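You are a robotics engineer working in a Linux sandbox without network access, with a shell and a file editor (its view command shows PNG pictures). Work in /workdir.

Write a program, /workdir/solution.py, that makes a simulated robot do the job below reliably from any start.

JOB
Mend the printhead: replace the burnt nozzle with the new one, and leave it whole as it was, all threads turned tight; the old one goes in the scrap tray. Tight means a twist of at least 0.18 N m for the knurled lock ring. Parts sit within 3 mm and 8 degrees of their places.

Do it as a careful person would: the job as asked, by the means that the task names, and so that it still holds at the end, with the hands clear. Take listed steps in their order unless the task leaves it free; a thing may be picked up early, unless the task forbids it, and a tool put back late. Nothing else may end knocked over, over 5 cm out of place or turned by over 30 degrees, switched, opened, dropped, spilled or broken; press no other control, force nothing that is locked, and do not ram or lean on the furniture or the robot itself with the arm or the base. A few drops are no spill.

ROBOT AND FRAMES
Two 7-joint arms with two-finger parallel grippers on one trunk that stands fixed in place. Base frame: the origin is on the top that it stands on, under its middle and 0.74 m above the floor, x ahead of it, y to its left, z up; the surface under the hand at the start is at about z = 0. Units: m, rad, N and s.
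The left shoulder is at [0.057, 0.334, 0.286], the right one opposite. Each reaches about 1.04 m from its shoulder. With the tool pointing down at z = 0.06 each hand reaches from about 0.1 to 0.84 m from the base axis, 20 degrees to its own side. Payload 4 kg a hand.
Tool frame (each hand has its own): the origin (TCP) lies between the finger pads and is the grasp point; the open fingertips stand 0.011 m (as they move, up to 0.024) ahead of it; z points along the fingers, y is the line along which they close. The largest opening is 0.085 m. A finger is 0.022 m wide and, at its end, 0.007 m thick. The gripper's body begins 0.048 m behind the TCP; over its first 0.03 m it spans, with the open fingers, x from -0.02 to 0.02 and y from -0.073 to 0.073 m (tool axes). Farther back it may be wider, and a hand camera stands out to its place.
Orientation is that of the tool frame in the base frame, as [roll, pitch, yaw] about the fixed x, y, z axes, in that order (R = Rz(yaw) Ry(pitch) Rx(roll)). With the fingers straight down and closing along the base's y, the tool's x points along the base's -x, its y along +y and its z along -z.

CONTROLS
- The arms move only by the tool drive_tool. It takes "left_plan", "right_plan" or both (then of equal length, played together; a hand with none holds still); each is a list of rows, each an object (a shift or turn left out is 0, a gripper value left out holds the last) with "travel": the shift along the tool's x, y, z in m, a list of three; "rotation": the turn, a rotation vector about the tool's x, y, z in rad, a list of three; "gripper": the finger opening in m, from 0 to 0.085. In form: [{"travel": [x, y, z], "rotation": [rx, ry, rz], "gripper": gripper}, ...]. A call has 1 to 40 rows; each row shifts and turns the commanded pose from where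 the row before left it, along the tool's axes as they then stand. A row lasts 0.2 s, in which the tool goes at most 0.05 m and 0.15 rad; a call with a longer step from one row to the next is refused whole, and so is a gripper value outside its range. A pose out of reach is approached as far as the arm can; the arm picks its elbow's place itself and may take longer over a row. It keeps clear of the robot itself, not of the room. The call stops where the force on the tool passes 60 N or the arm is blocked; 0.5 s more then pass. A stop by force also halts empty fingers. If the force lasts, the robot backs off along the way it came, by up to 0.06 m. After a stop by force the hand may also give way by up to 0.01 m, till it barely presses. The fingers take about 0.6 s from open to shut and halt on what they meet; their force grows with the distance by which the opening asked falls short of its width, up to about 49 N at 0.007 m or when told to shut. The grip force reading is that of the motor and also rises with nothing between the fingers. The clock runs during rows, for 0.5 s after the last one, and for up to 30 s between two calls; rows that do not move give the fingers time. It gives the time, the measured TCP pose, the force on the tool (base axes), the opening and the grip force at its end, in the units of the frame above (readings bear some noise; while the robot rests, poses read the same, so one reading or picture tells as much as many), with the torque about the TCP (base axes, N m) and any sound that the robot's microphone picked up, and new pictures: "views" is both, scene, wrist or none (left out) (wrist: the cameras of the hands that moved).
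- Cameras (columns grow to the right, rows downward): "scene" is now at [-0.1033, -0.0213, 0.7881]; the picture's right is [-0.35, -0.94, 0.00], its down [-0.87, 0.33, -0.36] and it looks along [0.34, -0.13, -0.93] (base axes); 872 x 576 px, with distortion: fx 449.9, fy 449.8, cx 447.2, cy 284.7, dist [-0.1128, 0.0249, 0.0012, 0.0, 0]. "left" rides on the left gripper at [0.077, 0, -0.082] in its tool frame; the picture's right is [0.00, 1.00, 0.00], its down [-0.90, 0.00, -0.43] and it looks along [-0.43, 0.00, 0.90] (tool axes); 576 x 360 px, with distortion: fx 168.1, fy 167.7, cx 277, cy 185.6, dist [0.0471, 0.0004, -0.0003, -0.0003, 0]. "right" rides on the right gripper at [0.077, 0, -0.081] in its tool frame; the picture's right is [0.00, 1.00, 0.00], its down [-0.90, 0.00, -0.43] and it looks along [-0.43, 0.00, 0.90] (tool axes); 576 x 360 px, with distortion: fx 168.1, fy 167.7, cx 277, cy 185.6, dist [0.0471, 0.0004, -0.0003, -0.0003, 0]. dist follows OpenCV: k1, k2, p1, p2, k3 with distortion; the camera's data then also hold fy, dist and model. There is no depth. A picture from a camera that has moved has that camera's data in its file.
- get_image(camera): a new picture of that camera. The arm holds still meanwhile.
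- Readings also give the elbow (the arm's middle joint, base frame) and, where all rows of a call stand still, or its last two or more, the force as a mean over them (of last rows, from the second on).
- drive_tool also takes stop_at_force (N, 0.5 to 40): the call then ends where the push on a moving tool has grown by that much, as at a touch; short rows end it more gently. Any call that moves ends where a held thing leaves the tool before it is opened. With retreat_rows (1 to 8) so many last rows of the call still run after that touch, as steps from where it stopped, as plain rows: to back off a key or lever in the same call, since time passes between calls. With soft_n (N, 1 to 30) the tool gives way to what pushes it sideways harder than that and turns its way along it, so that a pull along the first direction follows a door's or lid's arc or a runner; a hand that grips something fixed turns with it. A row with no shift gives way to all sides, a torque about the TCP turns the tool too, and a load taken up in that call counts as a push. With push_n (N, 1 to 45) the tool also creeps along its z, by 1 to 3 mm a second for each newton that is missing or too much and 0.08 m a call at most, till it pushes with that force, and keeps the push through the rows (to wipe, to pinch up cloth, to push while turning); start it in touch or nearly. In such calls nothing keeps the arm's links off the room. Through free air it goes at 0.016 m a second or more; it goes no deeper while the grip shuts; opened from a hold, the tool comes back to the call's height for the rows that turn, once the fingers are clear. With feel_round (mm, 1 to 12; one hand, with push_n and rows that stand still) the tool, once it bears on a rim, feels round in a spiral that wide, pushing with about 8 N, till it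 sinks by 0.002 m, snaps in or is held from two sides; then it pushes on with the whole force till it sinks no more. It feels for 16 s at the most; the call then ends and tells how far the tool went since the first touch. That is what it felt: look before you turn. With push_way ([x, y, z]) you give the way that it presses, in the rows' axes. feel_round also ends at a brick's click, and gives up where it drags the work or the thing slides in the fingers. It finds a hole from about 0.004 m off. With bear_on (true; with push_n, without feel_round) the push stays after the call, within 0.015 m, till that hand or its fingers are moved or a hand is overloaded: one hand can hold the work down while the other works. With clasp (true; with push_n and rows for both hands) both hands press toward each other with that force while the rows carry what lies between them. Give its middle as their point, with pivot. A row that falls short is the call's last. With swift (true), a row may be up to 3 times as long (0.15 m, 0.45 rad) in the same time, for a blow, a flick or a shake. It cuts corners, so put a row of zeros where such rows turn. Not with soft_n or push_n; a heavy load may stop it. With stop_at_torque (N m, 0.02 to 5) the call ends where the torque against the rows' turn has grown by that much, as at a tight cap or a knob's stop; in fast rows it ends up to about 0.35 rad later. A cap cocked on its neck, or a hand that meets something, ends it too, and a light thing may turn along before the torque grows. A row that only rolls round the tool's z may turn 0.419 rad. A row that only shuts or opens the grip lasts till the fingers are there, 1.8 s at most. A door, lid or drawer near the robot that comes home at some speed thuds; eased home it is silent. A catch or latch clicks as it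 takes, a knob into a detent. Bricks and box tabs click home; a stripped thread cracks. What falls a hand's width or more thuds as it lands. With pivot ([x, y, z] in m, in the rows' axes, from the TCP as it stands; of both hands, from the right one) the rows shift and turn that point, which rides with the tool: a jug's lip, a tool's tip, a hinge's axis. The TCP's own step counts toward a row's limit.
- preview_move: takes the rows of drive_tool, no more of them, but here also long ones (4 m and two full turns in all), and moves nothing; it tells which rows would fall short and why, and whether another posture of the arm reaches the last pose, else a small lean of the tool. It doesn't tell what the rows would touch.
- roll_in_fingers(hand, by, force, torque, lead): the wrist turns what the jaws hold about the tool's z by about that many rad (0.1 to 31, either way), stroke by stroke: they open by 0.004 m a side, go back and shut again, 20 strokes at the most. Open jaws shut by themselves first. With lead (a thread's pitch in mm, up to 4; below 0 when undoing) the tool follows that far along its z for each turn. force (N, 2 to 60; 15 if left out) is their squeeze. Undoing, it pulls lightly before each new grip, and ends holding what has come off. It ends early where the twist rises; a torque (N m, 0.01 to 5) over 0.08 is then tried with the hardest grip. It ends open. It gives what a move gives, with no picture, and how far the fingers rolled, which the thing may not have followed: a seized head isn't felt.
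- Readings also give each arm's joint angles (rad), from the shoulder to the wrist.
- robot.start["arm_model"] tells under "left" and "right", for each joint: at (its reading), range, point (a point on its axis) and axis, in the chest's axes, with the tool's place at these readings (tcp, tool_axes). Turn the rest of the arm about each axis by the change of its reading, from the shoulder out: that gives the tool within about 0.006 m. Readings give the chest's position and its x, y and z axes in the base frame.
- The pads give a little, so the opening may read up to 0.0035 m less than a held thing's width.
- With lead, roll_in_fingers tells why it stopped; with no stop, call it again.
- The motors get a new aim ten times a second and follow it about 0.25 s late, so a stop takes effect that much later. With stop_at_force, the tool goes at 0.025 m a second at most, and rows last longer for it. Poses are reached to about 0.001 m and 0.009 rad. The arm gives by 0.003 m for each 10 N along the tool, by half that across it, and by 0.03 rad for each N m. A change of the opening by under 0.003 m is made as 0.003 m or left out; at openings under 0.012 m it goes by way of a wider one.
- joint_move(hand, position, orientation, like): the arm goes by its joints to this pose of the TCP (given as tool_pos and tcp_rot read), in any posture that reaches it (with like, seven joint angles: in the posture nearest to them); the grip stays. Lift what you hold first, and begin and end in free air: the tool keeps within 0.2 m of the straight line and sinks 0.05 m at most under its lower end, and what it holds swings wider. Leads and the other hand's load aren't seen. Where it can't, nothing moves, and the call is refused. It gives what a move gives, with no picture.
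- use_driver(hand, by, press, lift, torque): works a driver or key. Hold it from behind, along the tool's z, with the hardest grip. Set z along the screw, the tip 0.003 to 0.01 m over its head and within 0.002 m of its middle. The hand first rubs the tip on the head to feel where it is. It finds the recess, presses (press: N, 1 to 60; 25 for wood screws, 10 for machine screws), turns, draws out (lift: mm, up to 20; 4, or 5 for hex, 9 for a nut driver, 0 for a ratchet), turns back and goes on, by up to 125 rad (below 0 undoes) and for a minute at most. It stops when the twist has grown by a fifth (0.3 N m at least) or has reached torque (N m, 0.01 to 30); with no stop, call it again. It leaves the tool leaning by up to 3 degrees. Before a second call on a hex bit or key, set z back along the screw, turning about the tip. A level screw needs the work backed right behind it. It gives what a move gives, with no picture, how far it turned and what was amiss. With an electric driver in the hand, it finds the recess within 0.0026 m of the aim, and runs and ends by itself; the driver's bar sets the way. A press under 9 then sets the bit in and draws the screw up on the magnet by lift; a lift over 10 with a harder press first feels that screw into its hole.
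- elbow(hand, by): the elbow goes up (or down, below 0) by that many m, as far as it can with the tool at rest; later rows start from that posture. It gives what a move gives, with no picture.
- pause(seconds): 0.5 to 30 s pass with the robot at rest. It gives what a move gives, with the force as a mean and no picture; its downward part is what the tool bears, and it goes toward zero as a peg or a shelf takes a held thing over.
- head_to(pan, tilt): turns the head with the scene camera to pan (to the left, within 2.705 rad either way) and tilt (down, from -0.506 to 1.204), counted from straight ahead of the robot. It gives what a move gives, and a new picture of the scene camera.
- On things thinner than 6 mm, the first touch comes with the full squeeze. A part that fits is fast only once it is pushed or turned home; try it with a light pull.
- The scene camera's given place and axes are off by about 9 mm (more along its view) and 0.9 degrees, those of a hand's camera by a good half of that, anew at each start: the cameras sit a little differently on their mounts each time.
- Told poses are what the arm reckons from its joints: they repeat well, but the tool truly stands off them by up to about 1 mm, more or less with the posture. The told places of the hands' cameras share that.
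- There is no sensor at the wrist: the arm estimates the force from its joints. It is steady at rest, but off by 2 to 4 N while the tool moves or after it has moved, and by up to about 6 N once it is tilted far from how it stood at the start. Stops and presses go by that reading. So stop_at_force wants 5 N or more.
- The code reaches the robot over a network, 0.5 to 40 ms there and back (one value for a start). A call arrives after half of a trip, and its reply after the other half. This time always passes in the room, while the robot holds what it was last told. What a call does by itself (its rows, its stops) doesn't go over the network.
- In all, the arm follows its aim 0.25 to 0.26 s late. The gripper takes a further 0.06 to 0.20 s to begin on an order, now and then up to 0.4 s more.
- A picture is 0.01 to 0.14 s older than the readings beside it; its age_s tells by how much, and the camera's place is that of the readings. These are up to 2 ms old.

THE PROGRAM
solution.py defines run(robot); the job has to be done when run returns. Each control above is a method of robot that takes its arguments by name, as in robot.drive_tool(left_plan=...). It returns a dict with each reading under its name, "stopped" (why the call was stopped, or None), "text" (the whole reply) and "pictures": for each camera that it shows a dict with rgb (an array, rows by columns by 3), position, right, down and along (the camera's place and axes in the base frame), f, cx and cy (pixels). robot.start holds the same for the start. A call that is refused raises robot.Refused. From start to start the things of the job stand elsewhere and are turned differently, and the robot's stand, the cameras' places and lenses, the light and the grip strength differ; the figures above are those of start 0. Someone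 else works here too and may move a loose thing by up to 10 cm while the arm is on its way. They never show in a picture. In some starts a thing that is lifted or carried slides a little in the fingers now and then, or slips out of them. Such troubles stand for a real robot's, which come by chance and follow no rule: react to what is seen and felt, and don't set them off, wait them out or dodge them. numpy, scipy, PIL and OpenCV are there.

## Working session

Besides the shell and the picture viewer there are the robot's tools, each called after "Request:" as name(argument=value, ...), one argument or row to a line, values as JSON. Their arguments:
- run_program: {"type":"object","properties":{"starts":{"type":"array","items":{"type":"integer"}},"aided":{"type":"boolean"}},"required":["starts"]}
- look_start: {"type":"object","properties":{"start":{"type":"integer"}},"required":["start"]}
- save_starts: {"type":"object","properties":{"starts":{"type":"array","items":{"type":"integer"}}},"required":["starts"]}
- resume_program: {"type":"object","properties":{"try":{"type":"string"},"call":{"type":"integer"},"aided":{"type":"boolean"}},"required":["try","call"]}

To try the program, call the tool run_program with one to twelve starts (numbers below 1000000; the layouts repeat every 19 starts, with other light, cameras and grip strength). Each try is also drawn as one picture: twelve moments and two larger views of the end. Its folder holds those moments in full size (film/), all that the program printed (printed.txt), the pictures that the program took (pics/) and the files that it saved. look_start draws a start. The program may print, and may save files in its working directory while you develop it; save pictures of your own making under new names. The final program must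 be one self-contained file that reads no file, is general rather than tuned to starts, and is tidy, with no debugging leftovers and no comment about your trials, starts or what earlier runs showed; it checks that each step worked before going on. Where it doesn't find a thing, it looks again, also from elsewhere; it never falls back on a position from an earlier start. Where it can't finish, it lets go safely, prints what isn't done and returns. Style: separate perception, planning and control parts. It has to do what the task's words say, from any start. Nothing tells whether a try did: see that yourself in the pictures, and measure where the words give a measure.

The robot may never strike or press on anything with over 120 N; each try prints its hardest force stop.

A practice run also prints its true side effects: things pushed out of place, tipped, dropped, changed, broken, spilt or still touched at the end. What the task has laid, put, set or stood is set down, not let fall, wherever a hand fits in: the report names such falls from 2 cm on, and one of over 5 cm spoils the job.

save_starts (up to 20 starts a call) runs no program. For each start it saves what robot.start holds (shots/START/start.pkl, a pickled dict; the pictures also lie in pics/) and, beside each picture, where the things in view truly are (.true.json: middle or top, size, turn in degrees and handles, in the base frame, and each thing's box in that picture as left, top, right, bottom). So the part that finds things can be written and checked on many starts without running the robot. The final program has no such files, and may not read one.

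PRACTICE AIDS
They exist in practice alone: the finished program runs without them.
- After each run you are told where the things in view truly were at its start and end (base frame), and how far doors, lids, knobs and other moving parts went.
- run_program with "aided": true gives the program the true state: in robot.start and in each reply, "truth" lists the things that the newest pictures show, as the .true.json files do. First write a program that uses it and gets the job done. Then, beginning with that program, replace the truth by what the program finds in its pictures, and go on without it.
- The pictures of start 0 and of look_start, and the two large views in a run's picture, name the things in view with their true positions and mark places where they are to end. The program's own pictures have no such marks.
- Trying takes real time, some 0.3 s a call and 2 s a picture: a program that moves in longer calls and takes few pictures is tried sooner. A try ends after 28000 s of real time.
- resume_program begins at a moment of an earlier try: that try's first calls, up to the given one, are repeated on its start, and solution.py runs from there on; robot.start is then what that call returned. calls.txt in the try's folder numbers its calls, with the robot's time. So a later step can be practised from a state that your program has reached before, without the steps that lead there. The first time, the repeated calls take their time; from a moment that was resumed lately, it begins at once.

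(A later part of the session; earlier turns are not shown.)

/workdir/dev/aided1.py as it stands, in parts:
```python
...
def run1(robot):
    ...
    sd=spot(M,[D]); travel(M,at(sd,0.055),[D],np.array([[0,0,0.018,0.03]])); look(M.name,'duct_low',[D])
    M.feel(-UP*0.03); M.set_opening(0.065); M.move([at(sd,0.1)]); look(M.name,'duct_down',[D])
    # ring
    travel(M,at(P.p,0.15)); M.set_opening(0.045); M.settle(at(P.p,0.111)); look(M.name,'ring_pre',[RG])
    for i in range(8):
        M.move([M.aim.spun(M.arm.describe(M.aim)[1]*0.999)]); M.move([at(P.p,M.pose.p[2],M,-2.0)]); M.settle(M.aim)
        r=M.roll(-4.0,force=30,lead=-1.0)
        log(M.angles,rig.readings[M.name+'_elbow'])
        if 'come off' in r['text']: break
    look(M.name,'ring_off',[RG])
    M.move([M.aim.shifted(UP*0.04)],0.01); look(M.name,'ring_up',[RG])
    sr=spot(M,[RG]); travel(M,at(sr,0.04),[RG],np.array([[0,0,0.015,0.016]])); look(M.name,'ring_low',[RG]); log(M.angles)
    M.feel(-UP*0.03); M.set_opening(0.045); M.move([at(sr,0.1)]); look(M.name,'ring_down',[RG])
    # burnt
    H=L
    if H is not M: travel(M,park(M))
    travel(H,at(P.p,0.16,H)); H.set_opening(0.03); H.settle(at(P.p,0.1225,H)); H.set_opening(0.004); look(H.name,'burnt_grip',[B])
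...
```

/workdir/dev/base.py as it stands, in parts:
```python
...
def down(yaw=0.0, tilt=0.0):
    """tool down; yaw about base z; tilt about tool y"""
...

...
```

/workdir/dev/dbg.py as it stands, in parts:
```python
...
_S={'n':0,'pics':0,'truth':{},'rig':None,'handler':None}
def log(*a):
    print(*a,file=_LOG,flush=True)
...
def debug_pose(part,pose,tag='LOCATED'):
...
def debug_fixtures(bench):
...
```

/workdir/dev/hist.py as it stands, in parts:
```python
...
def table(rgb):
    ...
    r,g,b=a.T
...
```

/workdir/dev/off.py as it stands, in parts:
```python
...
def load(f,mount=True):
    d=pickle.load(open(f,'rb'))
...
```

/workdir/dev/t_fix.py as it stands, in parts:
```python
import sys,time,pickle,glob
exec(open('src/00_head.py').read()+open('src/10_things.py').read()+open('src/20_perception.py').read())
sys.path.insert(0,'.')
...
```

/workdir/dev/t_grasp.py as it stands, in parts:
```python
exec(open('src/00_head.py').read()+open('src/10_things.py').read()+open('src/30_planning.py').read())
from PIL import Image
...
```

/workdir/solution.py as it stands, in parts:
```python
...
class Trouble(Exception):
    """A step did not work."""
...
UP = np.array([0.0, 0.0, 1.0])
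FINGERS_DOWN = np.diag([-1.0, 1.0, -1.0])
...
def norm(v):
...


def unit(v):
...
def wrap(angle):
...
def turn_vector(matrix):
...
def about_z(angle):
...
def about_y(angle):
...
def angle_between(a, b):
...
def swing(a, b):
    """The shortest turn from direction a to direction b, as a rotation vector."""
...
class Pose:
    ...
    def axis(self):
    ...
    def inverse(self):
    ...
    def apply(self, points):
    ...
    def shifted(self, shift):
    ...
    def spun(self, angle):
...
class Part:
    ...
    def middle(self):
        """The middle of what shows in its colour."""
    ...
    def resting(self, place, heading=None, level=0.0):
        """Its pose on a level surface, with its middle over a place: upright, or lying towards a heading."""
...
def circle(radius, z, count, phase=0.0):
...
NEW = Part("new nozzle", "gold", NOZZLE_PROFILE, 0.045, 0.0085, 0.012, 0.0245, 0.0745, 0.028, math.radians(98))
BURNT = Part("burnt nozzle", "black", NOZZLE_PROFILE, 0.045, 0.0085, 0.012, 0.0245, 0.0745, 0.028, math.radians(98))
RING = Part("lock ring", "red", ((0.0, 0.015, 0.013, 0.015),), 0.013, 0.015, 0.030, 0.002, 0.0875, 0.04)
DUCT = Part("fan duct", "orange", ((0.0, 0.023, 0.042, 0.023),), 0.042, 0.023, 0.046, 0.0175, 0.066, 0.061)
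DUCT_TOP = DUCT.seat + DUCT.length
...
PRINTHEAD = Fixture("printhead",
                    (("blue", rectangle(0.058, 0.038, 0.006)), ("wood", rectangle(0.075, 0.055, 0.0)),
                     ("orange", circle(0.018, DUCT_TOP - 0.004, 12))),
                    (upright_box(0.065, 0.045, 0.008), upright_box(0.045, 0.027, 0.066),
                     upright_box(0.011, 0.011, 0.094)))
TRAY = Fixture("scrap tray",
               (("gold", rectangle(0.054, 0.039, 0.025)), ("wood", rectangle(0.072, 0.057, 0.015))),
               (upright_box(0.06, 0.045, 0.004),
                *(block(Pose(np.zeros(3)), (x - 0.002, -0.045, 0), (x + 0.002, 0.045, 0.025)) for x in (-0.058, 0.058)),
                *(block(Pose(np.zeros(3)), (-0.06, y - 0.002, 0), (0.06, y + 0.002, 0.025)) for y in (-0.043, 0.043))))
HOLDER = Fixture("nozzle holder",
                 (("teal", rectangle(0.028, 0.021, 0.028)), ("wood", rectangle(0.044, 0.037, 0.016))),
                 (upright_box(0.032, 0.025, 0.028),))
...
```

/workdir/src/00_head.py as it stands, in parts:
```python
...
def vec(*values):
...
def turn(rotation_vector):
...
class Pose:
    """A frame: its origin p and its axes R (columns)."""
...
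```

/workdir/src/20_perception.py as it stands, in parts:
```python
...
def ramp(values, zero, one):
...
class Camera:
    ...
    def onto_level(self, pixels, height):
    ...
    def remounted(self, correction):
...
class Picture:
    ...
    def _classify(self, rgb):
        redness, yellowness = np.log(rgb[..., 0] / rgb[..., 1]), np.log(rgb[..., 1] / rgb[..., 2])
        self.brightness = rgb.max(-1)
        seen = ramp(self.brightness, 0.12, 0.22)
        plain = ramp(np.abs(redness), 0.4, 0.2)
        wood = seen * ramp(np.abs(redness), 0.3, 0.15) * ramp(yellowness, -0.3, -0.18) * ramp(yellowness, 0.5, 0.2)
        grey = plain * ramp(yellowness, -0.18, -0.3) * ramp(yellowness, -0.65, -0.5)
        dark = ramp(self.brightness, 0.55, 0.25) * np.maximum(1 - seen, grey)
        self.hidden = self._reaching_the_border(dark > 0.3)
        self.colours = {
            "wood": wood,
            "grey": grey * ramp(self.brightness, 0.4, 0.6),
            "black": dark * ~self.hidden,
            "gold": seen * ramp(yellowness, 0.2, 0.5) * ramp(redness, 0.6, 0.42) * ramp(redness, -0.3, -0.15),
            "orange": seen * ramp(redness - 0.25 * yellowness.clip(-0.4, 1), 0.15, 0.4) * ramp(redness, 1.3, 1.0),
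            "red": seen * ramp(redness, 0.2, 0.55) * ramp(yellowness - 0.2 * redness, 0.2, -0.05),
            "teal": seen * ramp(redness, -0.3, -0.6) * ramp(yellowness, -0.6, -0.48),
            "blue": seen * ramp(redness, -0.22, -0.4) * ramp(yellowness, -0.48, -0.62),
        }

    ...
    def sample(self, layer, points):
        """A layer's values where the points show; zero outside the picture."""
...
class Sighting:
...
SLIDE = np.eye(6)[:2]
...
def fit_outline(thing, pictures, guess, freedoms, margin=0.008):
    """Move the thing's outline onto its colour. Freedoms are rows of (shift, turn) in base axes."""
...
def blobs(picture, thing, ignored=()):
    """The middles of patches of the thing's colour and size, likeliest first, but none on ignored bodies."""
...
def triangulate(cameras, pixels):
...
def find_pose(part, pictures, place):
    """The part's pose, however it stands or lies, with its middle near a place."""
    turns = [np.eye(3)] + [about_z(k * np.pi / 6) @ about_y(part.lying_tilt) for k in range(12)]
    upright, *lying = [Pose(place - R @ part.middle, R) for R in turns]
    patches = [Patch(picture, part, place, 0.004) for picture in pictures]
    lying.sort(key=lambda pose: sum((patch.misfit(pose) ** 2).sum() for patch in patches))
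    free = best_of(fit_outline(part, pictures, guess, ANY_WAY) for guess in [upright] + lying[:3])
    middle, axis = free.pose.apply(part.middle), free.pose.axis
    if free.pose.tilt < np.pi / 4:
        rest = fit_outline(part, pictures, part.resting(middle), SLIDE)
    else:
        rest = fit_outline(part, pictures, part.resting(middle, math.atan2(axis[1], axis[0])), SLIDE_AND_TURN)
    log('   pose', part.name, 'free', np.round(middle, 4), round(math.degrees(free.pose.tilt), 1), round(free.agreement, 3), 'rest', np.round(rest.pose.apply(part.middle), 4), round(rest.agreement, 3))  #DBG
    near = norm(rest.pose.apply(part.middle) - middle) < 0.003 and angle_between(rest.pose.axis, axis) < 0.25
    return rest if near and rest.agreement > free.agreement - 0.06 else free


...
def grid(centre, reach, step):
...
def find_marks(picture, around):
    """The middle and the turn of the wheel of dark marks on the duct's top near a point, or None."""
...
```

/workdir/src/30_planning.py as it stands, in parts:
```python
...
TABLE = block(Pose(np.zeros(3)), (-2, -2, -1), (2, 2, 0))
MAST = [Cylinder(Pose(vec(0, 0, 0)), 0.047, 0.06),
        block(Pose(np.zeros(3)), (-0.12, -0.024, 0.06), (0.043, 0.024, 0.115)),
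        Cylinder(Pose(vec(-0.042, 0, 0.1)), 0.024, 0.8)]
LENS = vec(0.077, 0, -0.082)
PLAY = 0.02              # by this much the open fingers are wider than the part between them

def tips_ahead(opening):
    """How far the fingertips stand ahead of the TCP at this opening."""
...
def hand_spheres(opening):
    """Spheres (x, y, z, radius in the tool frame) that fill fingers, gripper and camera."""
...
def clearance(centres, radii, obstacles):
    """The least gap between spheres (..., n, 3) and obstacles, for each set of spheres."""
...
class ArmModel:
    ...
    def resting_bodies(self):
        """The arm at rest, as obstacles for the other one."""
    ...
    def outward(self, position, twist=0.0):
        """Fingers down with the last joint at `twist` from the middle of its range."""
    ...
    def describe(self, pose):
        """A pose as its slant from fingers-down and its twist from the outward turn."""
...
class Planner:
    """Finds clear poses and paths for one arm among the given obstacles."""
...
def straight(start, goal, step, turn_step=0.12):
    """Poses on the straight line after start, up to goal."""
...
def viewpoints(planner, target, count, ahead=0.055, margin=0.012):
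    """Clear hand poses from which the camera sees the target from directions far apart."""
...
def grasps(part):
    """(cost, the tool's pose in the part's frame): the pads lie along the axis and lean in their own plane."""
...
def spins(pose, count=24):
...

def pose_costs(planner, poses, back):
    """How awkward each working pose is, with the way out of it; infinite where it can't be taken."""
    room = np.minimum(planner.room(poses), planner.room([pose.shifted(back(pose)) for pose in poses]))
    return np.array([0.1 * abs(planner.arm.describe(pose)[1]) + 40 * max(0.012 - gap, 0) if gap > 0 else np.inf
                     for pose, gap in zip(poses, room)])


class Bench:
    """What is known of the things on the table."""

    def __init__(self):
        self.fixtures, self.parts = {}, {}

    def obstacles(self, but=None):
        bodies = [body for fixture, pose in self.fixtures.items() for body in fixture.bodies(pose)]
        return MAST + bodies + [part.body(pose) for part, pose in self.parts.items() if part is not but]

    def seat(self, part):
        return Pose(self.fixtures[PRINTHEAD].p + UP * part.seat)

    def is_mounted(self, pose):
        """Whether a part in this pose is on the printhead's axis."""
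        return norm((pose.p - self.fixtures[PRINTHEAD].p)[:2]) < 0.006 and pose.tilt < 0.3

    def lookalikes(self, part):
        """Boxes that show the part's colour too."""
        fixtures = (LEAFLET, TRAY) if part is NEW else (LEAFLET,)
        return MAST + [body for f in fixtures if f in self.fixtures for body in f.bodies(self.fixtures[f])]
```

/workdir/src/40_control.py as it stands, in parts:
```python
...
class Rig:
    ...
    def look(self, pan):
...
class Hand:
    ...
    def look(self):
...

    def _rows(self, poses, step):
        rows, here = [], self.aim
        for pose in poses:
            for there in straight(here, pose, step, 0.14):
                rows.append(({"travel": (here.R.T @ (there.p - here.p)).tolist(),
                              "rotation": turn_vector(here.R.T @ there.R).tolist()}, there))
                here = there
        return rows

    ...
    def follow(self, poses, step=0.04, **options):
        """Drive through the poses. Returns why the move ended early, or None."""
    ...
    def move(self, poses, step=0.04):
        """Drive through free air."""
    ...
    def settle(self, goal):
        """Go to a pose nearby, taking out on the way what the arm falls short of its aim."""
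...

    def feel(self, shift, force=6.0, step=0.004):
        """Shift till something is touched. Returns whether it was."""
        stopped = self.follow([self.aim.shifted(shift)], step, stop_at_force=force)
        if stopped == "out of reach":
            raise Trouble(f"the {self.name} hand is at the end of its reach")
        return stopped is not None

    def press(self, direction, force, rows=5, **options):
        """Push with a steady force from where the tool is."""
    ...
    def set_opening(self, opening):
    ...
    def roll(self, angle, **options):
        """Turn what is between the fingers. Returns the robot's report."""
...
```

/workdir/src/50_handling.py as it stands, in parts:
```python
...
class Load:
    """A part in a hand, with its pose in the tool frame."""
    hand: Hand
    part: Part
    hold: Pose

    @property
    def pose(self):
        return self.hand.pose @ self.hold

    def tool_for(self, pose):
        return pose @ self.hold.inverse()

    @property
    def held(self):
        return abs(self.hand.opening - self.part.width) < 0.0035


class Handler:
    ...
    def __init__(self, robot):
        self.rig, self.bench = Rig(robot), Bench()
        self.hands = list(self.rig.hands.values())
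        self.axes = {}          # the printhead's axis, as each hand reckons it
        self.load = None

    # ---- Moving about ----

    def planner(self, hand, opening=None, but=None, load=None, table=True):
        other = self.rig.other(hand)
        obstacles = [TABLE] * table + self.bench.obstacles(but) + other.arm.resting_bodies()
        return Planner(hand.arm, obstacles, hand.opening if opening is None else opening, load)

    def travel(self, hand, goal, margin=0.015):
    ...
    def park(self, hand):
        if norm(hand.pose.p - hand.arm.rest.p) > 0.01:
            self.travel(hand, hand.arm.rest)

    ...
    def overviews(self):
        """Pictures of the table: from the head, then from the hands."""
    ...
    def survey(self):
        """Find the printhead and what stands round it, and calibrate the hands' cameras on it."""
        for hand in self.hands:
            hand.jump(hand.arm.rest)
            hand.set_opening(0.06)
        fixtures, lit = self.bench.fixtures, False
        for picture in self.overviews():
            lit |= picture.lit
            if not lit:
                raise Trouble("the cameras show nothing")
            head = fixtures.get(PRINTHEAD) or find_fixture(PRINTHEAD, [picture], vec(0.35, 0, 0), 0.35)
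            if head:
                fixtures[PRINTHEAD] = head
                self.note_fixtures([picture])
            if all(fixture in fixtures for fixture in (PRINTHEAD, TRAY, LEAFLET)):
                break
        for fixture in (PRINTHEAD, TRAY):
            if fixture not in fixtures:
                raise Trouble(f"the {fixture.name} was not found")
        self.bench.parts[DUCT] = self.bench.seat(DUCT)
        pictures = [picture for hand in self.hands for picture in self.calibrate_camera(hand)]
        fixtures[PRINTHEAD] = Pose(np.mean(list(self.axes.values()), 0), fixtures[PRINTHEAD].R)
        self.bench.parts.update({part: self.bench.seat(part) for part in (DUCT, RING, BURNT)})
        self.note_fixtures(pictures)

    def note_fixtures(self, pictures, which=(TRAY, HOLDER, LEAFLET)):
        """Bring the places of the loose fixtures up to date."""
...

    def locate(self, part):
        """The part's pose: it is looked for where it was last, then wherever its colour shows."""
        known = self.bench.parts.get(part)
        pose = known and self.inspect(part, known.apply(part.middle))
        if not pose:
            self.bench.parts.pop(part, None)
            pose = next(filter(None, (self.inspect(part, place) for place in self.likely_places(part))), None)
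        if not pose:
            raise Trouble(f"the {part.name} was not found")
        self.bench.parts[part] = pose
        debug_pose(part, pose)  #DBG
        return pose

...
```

View /workdir/pics/a.png

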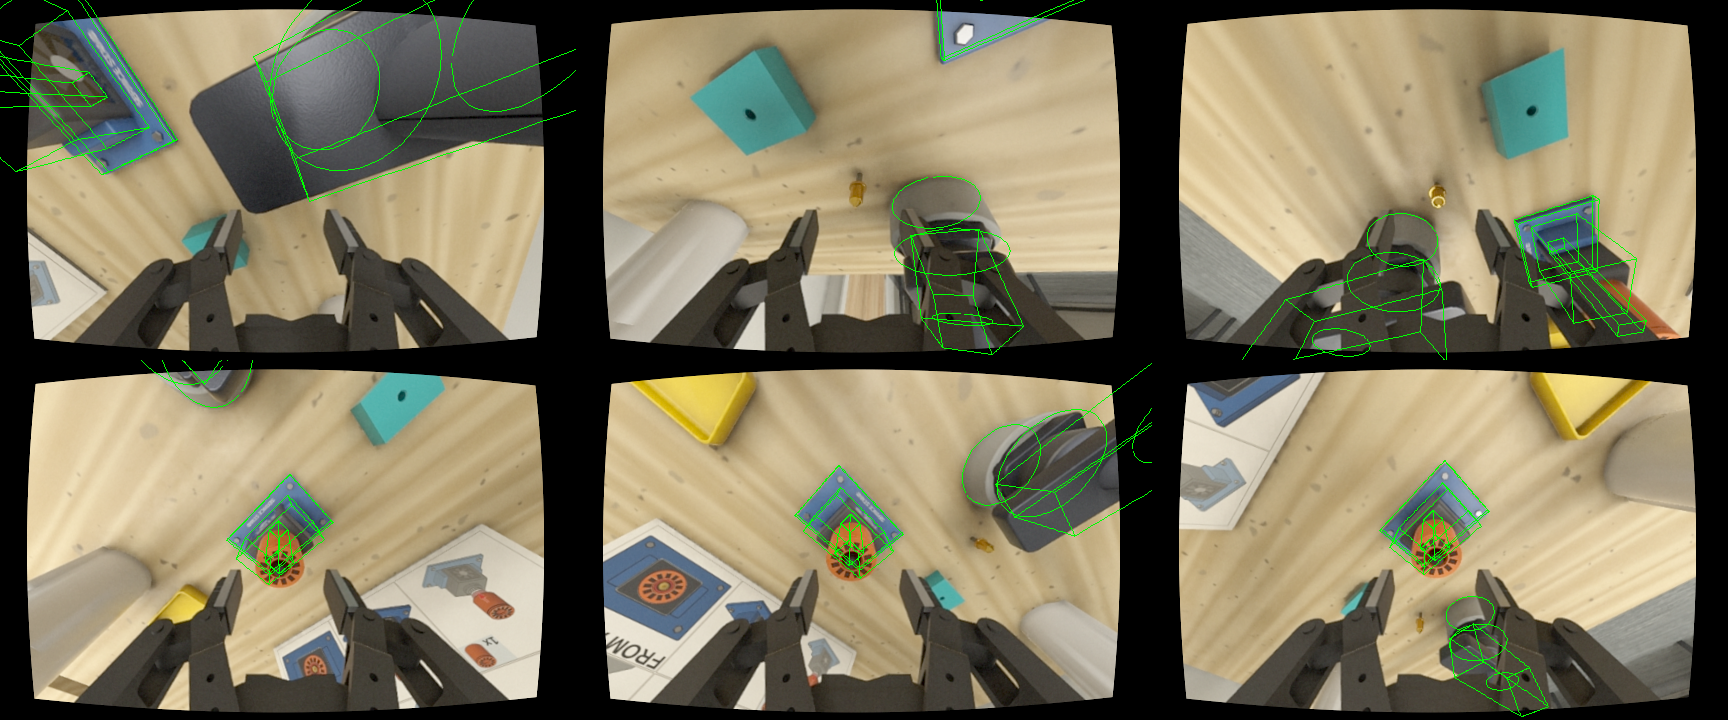

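```bash
cd /workdir && cat > dev/t_m2.py <<'EOF'
exec(open('/workdir/dev/off.py').read())
m=Pose(vec(-.0037,.0005,.0028),turn(vec(-.0024,-.0022,0)))
p=load('runs/012_start11/039_inspect.pkl',False); q=load(sorted(glob.glob('runs/012_start11/*calib*'))[2],False); print(p.data['cam'],q.data['cam'])
a,b=p.camera.remounted(m),q.camera.remounted(m)
for z in (0.09,0.1,0.11,0.115,0.12): print(z,a.onto_level(vec(186,98),z).round(3),a.onto_level(vec(246,216),z).round(3),b.onto_level(vec(452,195),z).round(3),b.onto_level(vec(422,157),z).round(3))
EOF
python3 dev/t_m2.py
```

```text
left left
0.09 [ 0.076 -0.028  0.09 ] [0.08  0.036 0.09 ] [0.065 0.046 0.09 ] [ 0.069 -0.014  0.09 ]
0.1 [ 0.072 -0.026  0.1  ] [0.076 0.03  0.1  ] [0.07  0.034 0.1  ] [ 0.073 -0.022  0.1  ]
0.11 [ 0.068 -0.024  0.11 ] [0.071 0.024 0.11 ] [0.074 0.021 0.11 ] [ 0.077 -0.031  0.11 ]
0.115 [ 0.065 -0.023  0.115] [0.068 0.021 0.115] [0.076 0.015 0.115] [ 0.08  -0.035  0.115]
0.12 [ 0.063 -0.022  0.12 ] [0.066 0.018 0.12 ] [0.079 0.009 0.12 ] [ 0.082 -0.039  0.12 ]
```

```bash
cd /workdir && python3 - <<'EOF'
s=open('src/30_planning.py').read()
s=s.replace("(-0.12, -0.024, 0.06), (0.043, 0.024, 0.115)","(-0.12, -0.028, 0.06), (0.073, 0.028, 0.11)")
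a=s.index('def pose_costs('); b=s.index('class Bench')
s=s[:a]+'''def pose_costs(planner, poses, ways_out):
    """How awkward each working pose is, with its way out; infinite where it can't be taken."""
    costs = np.full(len(poses), np.inf)
    level = [k for k, pose in enumerate(poses) if abs(pose.R[2, 1]) < 0.25]
    if level:
        at = planner.room([poses[k] for k in level])
        out = planner.room([poses[k].shifted(ways_out[k]) for k in level])
        for k, near, far in zip(level, at, out):
            if min(near, far) > 0:
                twist = planner.arm.describe(poses[k])[1]
                costs[k] = 0.06 * abs(twist) + 30 * max(0.01 - near, 0) + 20 * max(0.02 - far, 0)
    return costs


def choose_goal(planner, hold, goals):
    """(cost, goal): the easiest of the poses in which a part that is held so may be put down."""
    costs = pose_costs(planner, [goal @ hold.inverse() for goal in goals], [0.05 * UP] * len(goals))
    return costs.min(), goals[costs.argmin()]


def choose_grasp(planner, part, pose, goals):
    """(cost, the tool's pose in the part's frame) that serves both to take the part and to put it at a goal."""
    best = (np.inf, None)
    for base, grasp in sorted(grasps(part), key=lambda entry: entry[0]):
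        if base >= best[0]:
            break
        choices = [spun @ grasp for spun in spins(Pose(np.zeros(3)))]
        tools = [pose @ choice for choice in choices]
        costs = base + pose_costs(planner, tools, [-APPROACH * tool.axis for tool in tools])
        for k in [k for k in costs.argsort() if costs[k] < best[0]][:None if len(goals) < 12 else 1]:
            best = min(best, (costs[k] + choose_goal(planner, choices[k].inverse(), goals)[0], choices[k]),
                       key=lambda entry: entry[0])
    return best


def settled_hold(tool, part, pose):
    """A part's pose in the tool frame once the pads have brought it into their middle plane."""
    hold = tool.inverse() @ pose
    R = turn(swing(hold.axis, hold.axis * (1, 0, 1))) @ hold.R
    return Pose(hold.apply(part.middle) * (1, 0, 1) - R @ part.middle, R)


'''+s[b:]
s=s.replace("PLAY = 0.02 ","APPROACH = 0.04          # the last stretch to a grasp is this long and straight\nPLAY = 0.02 ")
s=s.replace('''    def lookalikes(self''','''    def is_in_tray(self, part, pose):
        ends = self.fixtures[TRAY].inverse().apply(pose.apply([(0, 0, 0), (0, 0, part.length)]))
        return (np.abs(ends[:, :2]) < np.array(TRAY.size[:2]) / 2).all() and ends[:, 2].min() < 0.015

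    def tray_goals(self):
        """Poses in which a nozzle is let go: well leant over, with its foot on the tray's floor."""
        floor = self.fixtures[TRAY].p + 0.006 * UP
        turns = [about_z(k * np.pi / 8) @ about_y(0.85) for k in range(16)]
        return [Pose(floor - 0.022 * unit(R[:, 2] * (1, 1, 0)), R).spun(spin) for R in turns for spin in (0, np.pi)]

    def spots(self, part):
        """Free places on the table near the printhead, the best first."""
        head = self.fixtures[PRINTHEAD].p
        places = np.array([place for place in grid(head, 0.24, 0.02) if place[0] > 0.1])
        columns = places[:, None] + np.array([0.01, 0.06, 0.11])[:, None] * UP
        room = clearance(columns, part.radius, self.obstacles(part))
        from_new = np.linalg.norm(places - self.parts[NEW].p, axis=1) if part is not NEW and NEW in self.parts else 1.0
        bare = self.overview.sample(self.overview.colours["wood"], places[:, None] + circle(0.035, 0, 12)).mean(1)
        worth = (4 * np.minimum(room, 0.06) + np.minimum(from_new, 0.2) + 0.2 * bare
                 - np.linalg.norm(places - head, axis=1))
        return [places[k] for k in (-worth).argsort() if room[k] > 0.03 and bare[k] > 0.5]

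    def lookalikes(self''')
s=s.replace('''        self.fixtures, self.parts = {}, {}
''','''        self.fixtures, self.parts = {}, {}
        self.overview = None    # a picture that shows where the table is bare
''')
open('src/30_planning.py','w').write(s)

s=open('src/20_perception.py').read()
s=s.replace('''        self.colours = {
            "wood": wood,''','''        gold = seen * ramp(yellowness, 0.2, 0.5) * ramp(redness, 0.6, 0.42) * ramp(redness, -0.3, -0.15)
        gold = cv2.morphologyEx(gold, cv2.MORPH_CLOSE, cv2.getStructuringElement(cv2.MORPH_ELLIPSE, (5, 5)))
        self.colours = {
            "wood": np.minimum(wood, 1 - gold),''')
s=s.replace('''            "gold": seen * ramp(yellowness, 0.2, 0.5) * ramp(redness, 0.6, 0.42) * ramp(redness, -0.3, -0.15),
''','''            "gold": gold,
''')
s=s.replace('''    return rest if near and rest.agreement > free.agreement - 0.06 else free
''','''    if near and rest.agreement > free.agreement - 0.06:
        return rest
    return Sighting(Pose(free.pose.p, about_z(math.atan2(axis[1], axis[0])) @ about_y(free.pose.tilt)), free.agreement)
''')
open('src/20_perception.py','w').write(s)

s=open('src/40_control.py').read()
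s=s.replace('''    def feel(self''','''    def withdraw(self, distance):
        """Go straight back with empty fingers, which may still be taken for holding something."""
        goal = self.aim.shifted(-distance * self.aim.axis)
        if self.follow([goal], 0.015):
            self.follow([goal], 0.015)

    def feel(self''')
open('src/40_control.py','w').write(s)

s=open('src/50_handling.py').read()
s=s.replace('''    def planner(self, hand, opening=None, but=None, load=None, table=True):
        other = self.rig.other(hand)
        obstacles = [TABLE] * table + self.bench.obstacles(but) + other.arm.resting_bodies()
        return Planner(hand.arm, obstacles, hand.opening if opening is None else opening, load)
''','''    def planner(self, hand, opening=None, but=None, load=None):
        obstacles = [TABLE] + self.bench.obstacles(but) + self.rig.other(hand).arm.resting_bodies()
        return Planner(hand.arm, obstacles, hand.opening if opening is None else opening, load)

    def grasp_planner(self, hand, part):
        """For the fingers both open and shut round the part."""
        return self.planner(hand, part.width + PLAY, but=part, load=hand_spheres(part.width))
''')
s=s.replace('''                fixtures[PRINTHEAD] = head
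                self.note''','''                fixtures[PRINTHEAD] = head
                self.bench.overview = self.bench.overview or picture
                self.note''')
a=s.index('    def locate(')
s=s[:a]+'''    def locate(self, part, hands=None):
        """The part's pose: it is looked for where it was last, then wherever its colour shows."""
        known = self.bench.parts.get(part)
        pose = known and self.inspect(part, known.apply(part.middle), hands or self.hands)
        if not pose:
            self.bench.parts.pop(part, None)
            pose = next(filter(None, (self.inspect(part, place, self.hands) for place in self.likely_places(part))), None)
        if not pose:
            raise Trouble(f"the {part.name} was not found")
        if part is DUCT and known and pose.tilt < 0.1:
            pose = self.with_duct_turn(pose, known)
        self.bench.parts[part] = pose
        self.unsure.discard(part)
        debug_pose(part, pose)  #DBG
        return pose

    def with_duct_turn(self, pose, known):
        """The upright duct's pose with its turn: that which its marks allow and lies nearest to the last known."""
        pitch = 2 * np.pi / DUCT_MARKS
        last = math.atan2(known.R[1, 0], known.R[0, 0])
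        marks = find_marks(self.last_picture, pose.apply(UP * DUCT.length))
        seen = turn_vector(marks.R @ self.marks_turn.T)[2] if marks else last
        return Pose(pose.p, about_z(last + wrap((seen - last) * DUCT_MARKS) / DUCT_MARKS))

    def likely_places(self, part):
        tried = []
        for picture in self.overviews():
            for pixel in blobs(picture, part, self.bench.lookalikes(part))[:6]:
                place = picture.camera.onto_level(pixel, part.middle[2])
                if norm(place - self.bench.fixtures[PRINTHEAD].p) < 0.5 and all(norm(place - t) > 0.03 for t in tried):
                    tried.append(place)
                    yield place

    def inspect(self, part, place, hands, hops=2):
        """Look at a place from several sides. Returns the part's pose if it is there or nearby."""
        options = [(hand, viewpoints(self.planner(hand, 0.06, but=part), place, 3, 0.035 + part.length / 2))
                   for hand in hands]
        hand, views = max(options, key=lambda option: sum(0.5 - pose.axis[2] for pose in option[1])
                          - 0.3 * norm(option[0].pose.p - place))
        if len(views) < 2:
            return None
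        if abs(hand.arm.describe(views[-1])[1] - hand.twist) < abs(hand.arm.describe(views[0])[1] - hand.twist):
            views.reverse()
        cameras, pixels, pictures = [], [], []
        for view in views:
            self.travel(hand, view)
            if abs(hand.opening - 0.06) > 0.007:
                hand.set_opening(0.06)
            pictures.append(hand.look())
            camera = pictures[-1].camera
            seen = [(norm(camera.onto_level(pixel, place[2]) - place), pixel)
                    for pixel in blobs(pictures[-1], part, self.bench.lookalikes(part))]
            away, pixel = min(seen, key=lambda entry: entry[0], default=(np.inf, None))
            if 0.035 < away < 0.2 and not cameras and hops:
                self.bench.parts.pop(part, None)
                return self.inspect(part, camera.onto_level(pixel, part.middle[2]), self.hands, hops - 1)
            if away < 0.07:
                cameras.append(camera)
                pixels.append(pixel)
        self.note_fixtures(pictures, [f for f in (TRAY, HOLDER) if f in self.bench.fixtures
                                      and norm(self.bench.fixtures[f].p - place) < 0.15])
        if len(cameras) < 2:
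            return None
        self.last_picture, self.last_looker = pictures[-1], hand
        sighting = find_pose(part, pictures, triangulate(cameras, pixels))
        return sighting.pose if sighting.agreement > 0.55 else None

    def check_place(self, hand, part, pose):
        """Make sure that the part is still where it was seen."""
        sighting = fit_outline(part, [hand.look()], pose, SLIDE)
        log('   check', part.name, round(sighting.agreement, 2), np.round(hand.pose.R.T @ (sighting.pose.p - pose.p) * 1000, 1))  #DBG
        if sighting.agreement < 0.45 or norm(sighting.pose.p - pose.p) > 0.003:
            raise Trouble(f"the {part.name} is no longer where it was seen")

    # ---- Taking and placing ----

    def plan_grasp(self, part, goals):
        """The hand that takes the part, and its grasp. A hand that is at work already is preferred."""
        pose = self.bench.parts[part]
        plans = [(*choose_grasp(self.grasp_planner(hand, part), part, pose, goals(hand)), hand) for hand in self.hands]
        cost, grasp, hand = min(plans, key=lambda plan: plan[0] + 0.15 * plan[2].at_rest)
        log('GRASP', part.name, [(p[2].name, round(p[0], 2)) for p in plans], grasp and (np.round(grasp.p * 1000), round(math.degrees(angle_between(grasp.axis, -UP)))))  #DBG
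        if grasp is None:
            raise Trouble(f"no hand can take the {part.name} where it is")
        return hand, grasp

    def reach_round(self, hand, part, tool):
        """Bring the open fingers round the part."""
        hand.set_opening(part.width + PLAY)
        self.travel(hand, tool.shifted(-APPROACH * tool.axis))
        hand.settle(tool.shifted(-(APPROACH - 0.004) * tool.axis))
        if hand.feel(tool.p - hand.aim.p, 9) and norm(hand.pose.p - tool.p) > 0.002:
            raise Trouble(f"the fingers met something on their way to the {part.name}")

    def take(self, part, goals):
        """Grip the part so that it can go to one of goals(hand), and lift it clear."""
        loose = not self.bench.is_mounted(self.bench.parts[part])
        hand, grasp = self.plan_grasp(part, goals)
        if loose:
            for _ in range(2):
                self.locate(part, [hand])
                hand, grasp = self.plan_grasp(part, goals)
                if hand is self.last_looker:
                    break
        pose = self.bench.parts[part]
        if not loose:
            pose = Pose(self.axes[hand] + UP * pose.p[2], pose.R)
        self.unsure.add(part)
        self.reach_round(hand, part, pose @ grasp)
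        if loose:
            self.check_place(hand, part, pose)
        hand.set_opening(part.width - 0.012)
        load = Load(hand, part, settled_hold(hand.pose, part, pose))
        if not load.held:
            hand.set_opening(part.width + PLAY)
            if not loose:
                del self.bench.parts[part]
            raise Trouble(f"the fingers didn't shut on the {part.name}")
        self.lift(load, 0.03 if loose else part.depth + 0.004)

    def lift(self, load, height):
        self.load = load
        self.bench.parts.pop(load.part, None)
        start = load.hand.aim
        load.hand.move(straight(start, start.shifted(0.012 * UP), 0.002) + [start.shifted(height * UP)], 0.01)
        self.check_held()

    def check_held(self):
        if not self.load.held:
            raise Trouble(f"the {self.load.part.name} has left the fingers")

    def hover(self, goals, height):
        """Carry the load over the easiest of the goals. Returns that goal."""
        hand, part = self.load.hand, self.load.part
        cost, goal = choose_goal(self.grasp_planner(hand, part), self.load.hold, goals)
        if not np.isfinite(cost):
            raise Trouble(f"the {hand.name} hand can't put the {part.name} down there")
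        self.travel(hand, self.load.tool_for(goal).shifted(height * UP))
        self.check_held()
        return goal

    def lower(self, goal, height):
        """Lower the load from over its goal till it touches. Returns how far it stays above the goal."""
        load = self.load
        load.hand.look()  #DBG
        load.hand.settle(load.tool_for(goal).shifted(height * UP))
        load.hand.feel(-(height + 0.008) * UP, 8, 0.003)
        self.check_held()
        log('LOWERED', load.part.name, np.round((load.pose.p - goal.p) * 1000, 1))  #DBG
        return load.pose.p[2] - goal.p[2]

    def let_go(self):
        load, self.load = self.load, None
        self.bench.parts[load.part] = load.pose
        load.hand.set_opening(load.part.width + PLAY)
        load.hand.withdraw(APPROACH)

    def spot_goals(self, hand, part):
        """Upright poses at the best free place that the hand reaches well."""
        planner = self.grasp_planner(hand, part)
        for spot in self.bench.spots(part):
            poses = [hand.arm.outward(spot + UP * height, twist) for height in (0.05, 0.1) for twist in (-1, 0, 1)]
            if planner.room(poses).min() > 0.015:
                return spins(Pose(spot))
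        raise Trouble(f"there is no free place for the {part.name}")

    def set_aside(self):
        """Stand the load on a free place of the table."""
        goal = self.hover(self.spot_goals(self.load.hand, self.load.part), 0.022)
        if self.lower(goal, 0.015) > 0.012:
            raise Trouble(f"the {self.load.part.name} met something over the table")
        self.let_go()

    def recover(self):
        """After a trouble: nothing stays in the fingers, and they stand free."""
        load = self.load
        if load and load.held:
            load.hand.move([load.hand.aim.shifted(UP * (load.part.depth if self.bench.is_mounted(load.pose) else 0.02))], 0.01)
            self.set_aside()
            return
        if load:
            self.load = None
            over_seat = self.bench.is_mounted(load.pose)
            self.bench.parts[load.part] = self.bench.seat(load.part) if over_seat else load.part.resting(load.pose.p)
            self.unsure.add(load.part)
        for hand in self.hands:
            if not hand.at_rest and hand.pose.p[2] < 0.2:
                hand.withdraw(APPROACH)


'''
s=s.replace('''        self.load = None

    # ---- Moving''','''        self.load = None
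        self.unsure = set()     # parts that may not be where they were last known

    # ---- Moving''')
s=s.replace("        if norm(hand.pose.p - hand.arm.rest.p) > 0.01:\n","        if not hand.at_rest:\n")
open('src/50_handling.py','w').write(s)
s=open('src/40_control.py').read()
s=s.replace('''    def _rows(''','''    @property
    def twist(self):
        return self.arm.describe(self.aim)[1]

    @property
    def at_rest(self):
        return norm(self.pose.p - self.arm.rest.p) < 0.01

    def _rows(''')
open('src/40_control.py','w').write(s)
EOF
cat > src/60_job.py <<'EOF'
# ============================================================================
# The job
# ============================================================================

PITCH = 1.0              # of the lock ring's thread, mm
THREAD = 0.003           # the ring comes off this far above its seat
TORQUE = 0.4             # N m, well over what counts as tight
ATTEMPTS = 5


class Job(Handler):
    """The steps. Each sets out from what is known of the parts, so that it can be tried again."""

    def is_on(self, part):
        if part in self.unsure and (part is not BURNT or not self.was_on(part)):
            self.locate(part)
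        return self.was_on(part)

    def was_on(self, part):
        return part in self.bench.parts and self.bench.is_mounted(self.bench.parts[part])

    def seat_goals(self, part, hand):
        return spins(self.seat(part, hand), 1 if part is DUCT else 24)

    def find_new_nozzle(self):
        self.locate(NEW)

    def take_duct_off(self):
        if self.is_on(DUCT):
            self.take(DUCT, lambda hand: self.spot_goals(hand, DUCT))
            self.set_aside()

    def ring_tool(self, hand, twist):
        return hand.arm.outward(self.seat(RING, hand).p + UP * (RING.reach + tips_ahead(RING.width)), twist)

    def turning_hand(self):
        """The hand that can roll freely over the printhead; the farther shoulder leaves its arm more room."""
        able = [hand for hand in self.hands if self.grasp_planner(hand, RING).room(
            [self.ring_tool(hand, twist) for twist in np.linspace(-2.4, 2.4, 17)]).min() > 0.003]
        if not able:
            raise Trouble(f"no hand has room to turn the {RING.name}")
        return max(able, key=lambda hand: norm((hand.arm.shoulder - self.axes[hand])[:2]))

    def turn_ring(self, hand, angle, **options):
        """Roll the ring till the robot tells of a stop. Returns that stop and how far the fingers rolled."""
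        first = self.ring_tool(hand, math.copysign(2.0, angle))
        self.reach_round(hand, RING, first)
        rolled = 0.0
        for _ in range(9):
            reply = hand.roll(angle, lead=math.copysign(PITCH, angle), **options)
            rolled += abs(reply["fingers rolled"])
            if reply["stopped"]:
                return reply["stopped"], rolled
            if hand.opening < RING.width:
                raise Trouble(f"the fingers are not on the {RING.name}")
            hand.move([self.ring_tool(hand, twist) for twist in np.linspace(hand.twist, math.copysign(2.0, angle), 9)])
            hand.settle(first)
        raise Trouble(f"the {RING.name} turns without end")

    def take_ring_off(self):
        if self.is_on(RING):
            hand = self.turning_hand()
            self.unsure.add(RING)
            stop, _ = self.turn_ring(hand, -4.0, force=30)
            load = Load(hand, RING, Pose(vec(0, 0, RING.reach + tips_ahead(RING.width)), FINGERS_DOWN))
            if "come off" not in stop or not load.held:
                raise Trouble(f"the {RING.name} didn't come off: {stop}")
            self.lift(load, RING.depth - THREAD)
            self.set_aside()

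    def scrap_burnt_nozzle(self):
        if not self.is_on(BURNT) and self.bench.is_in_tray(BURNT, self.bench.parts[BURNT]):
            return
        self.take(BURNT, lambda hand: self.bench.tray_goals())
        hand = self.load.hand
        for _ in range(3):
            goal, tray = self.hover(self.bench.tray_goals(), 0.035), self.bench.fixtures[TRAY]
            self.note_fixtures([hand.look()], [TRAY])
            if norm(self.bench.fixtures[TRAY].p - tray.p) < 0.008:
                break
        if self.lower(goal, 0.03) > 0.008:
            raise Trouble(f"the {BURNT.name} met something over the {TRAY.name}")
        self.let_go()
        if not self.bench.is_in_tray(BURNT, self.locate(BURNT)):
            raise Trouble(f"the {BURNT.name} doesn't lie in the {TRAY.name}")

    def put_on(self, part, slack):
        """Take the part and lower it onto the printhead, to within `slack` of its seat."""
        self.take(part, lambda hand: self.seat_goals(part, hand))
        hand = self.load.hand
        goal = self.hover(self.seat_goals(part, hand), part.depth + 0.008)
        if self.lower(goal, part.depth) > slack:
            hand.press(-UP, 10, feel_round=4)
            self.check_held()
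            log('FELT', np.round((self.load.pose.p - goal.p) * 1000, 1))  #DBG
            if self.load.pose.p[2] - goal.p[2] > slack:
                raise Trouble(f"the {part.name} doesn't go down to its seat")
        self.let_go()
        self.unsure.discard(part)
        hand.look()  #DBG

    def put_new_nozzle_in(self):
        if not self.is_on(NEW):
            self.put_on(NEW, 0.003)

    def screw_ring_on(self):
        if not self.is_on(RING):
            self.put_on(RING, THREAD + 0.003)
        hand = self.turning_hand()
        stop, rolled = self.turn_ring(hand, 4.0, force=15, torque=TORQUE)
        hand.withdraw(APPROACH)
        hand.look()  #DBG
        log('TIGHT', stop, rolled)  #DBG
        if "torque asked for" not in stop:
            raise Trouble(f"the {RING.name} isn't tight: {stop}")
        self.bench.parts[RING] = self.bench.seat(RING)

    def put_duct_on(self):
        self.rig.sounds.clear()
        if not self.is_on(DUCT):
            self.put_on(DUCT, 0.005)
        hand = self.turning_hand()
        touch = hand.arm.outward(self.axes[hand] + UP * (DUCT_TOP + tips_ahead(0.024)))
        self.travel(hand, touch.shifted(0.025 * UP))
        hand.set_opening(0.024)
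        hand.settle(touch.shifted(0.008 * UP))
        hand.feel(-0.012 * UP, 8, 0.003)
        hand.press(-UP, 45, rows=8)
        hand.withdraw(APPROACH)
        hand.look()  #DBG
        if not any("snap" in sound for sound in self.rig.sounds):
            raise Trouble(f"the {DUCT.name} didn't snap home")

    def clear_hands(self):
        for hand in self.hands:
            self.park(hand)

    def attempt(self, step):
        """Do a step, setting things right and trying again after each trouble."""
        for tries in range(ATTEMPTS):
            try:
                if tries:
                    self.recover()
                return step()
            except Trouble as trouble:
                print(f"Trouble: {trouble}.")
                log('TROUBLE', trouble)  #DBG
        raise Trouble("it failed too often")


def run(robot):
    job = Job(robot)
    steps = [("find the printhead", job.survey),
             ("find the new nozzle", job.find_new_nozzle),
             ("take the fan duct off", job.take_duct_off),
             ("unscrew the lock ring", job.take_ring_off),
             ("put the burnt nozzle in the scrap tray", job.scrap_burnt_nozzle),
             ("put the new nozzle in", job.put_new_nozzle_in),
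             ("screw the lock ring tight", job.screw_ring_on),
             ("press the fan duct home", job.put_duct_on),
             ("take the hands clear", job.clear_hands)]
    for index, (_, step) in enumerate(steps):
        log('STEP', _)  #DBG
        try:
            job.attempt(step)
        except Trouble:
            print("Not done: " + "; ".join(name for name, _ in steps[index:]) + ".")
            return
    print("Done.")
EOF
cat > dev/tail.py <<'EOF'
_run=run
def run(robot):
    try: _run(robot)
    except Exception as e:
        log(_tb.format_exc()); print('EXC',repr(e)[:150])
    h=_S['handler']
    if h.rig.readings.get('truth') is not None:
        debug_fixtures(h.bench); h.rig.look(0.0)
        log('END',{n:(t['centre'],t['tilt'],t['yaw'],_S['n']-t['n']) for n,t in _S['truth'].items()})
EOF
cat > build.sh <<'EOF'
#!/bin/bash
# dev build: build.sh [extra tail file]
cd /workdir; cat src/[0-9]*.py dev/dbg.py ${1:-dev/tail.py} > solution.py; cd /tmp && python3 -c "exec(open('/workdir/solution.py').read())" && python3 -m pyflakes /workdir/solution.py 2>/dev/null
true
EOF
chmod +x build.sh; ./build.sh; grep -n "fingers rolled" dev/*.py | head -3
```

```text
(no output)
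```

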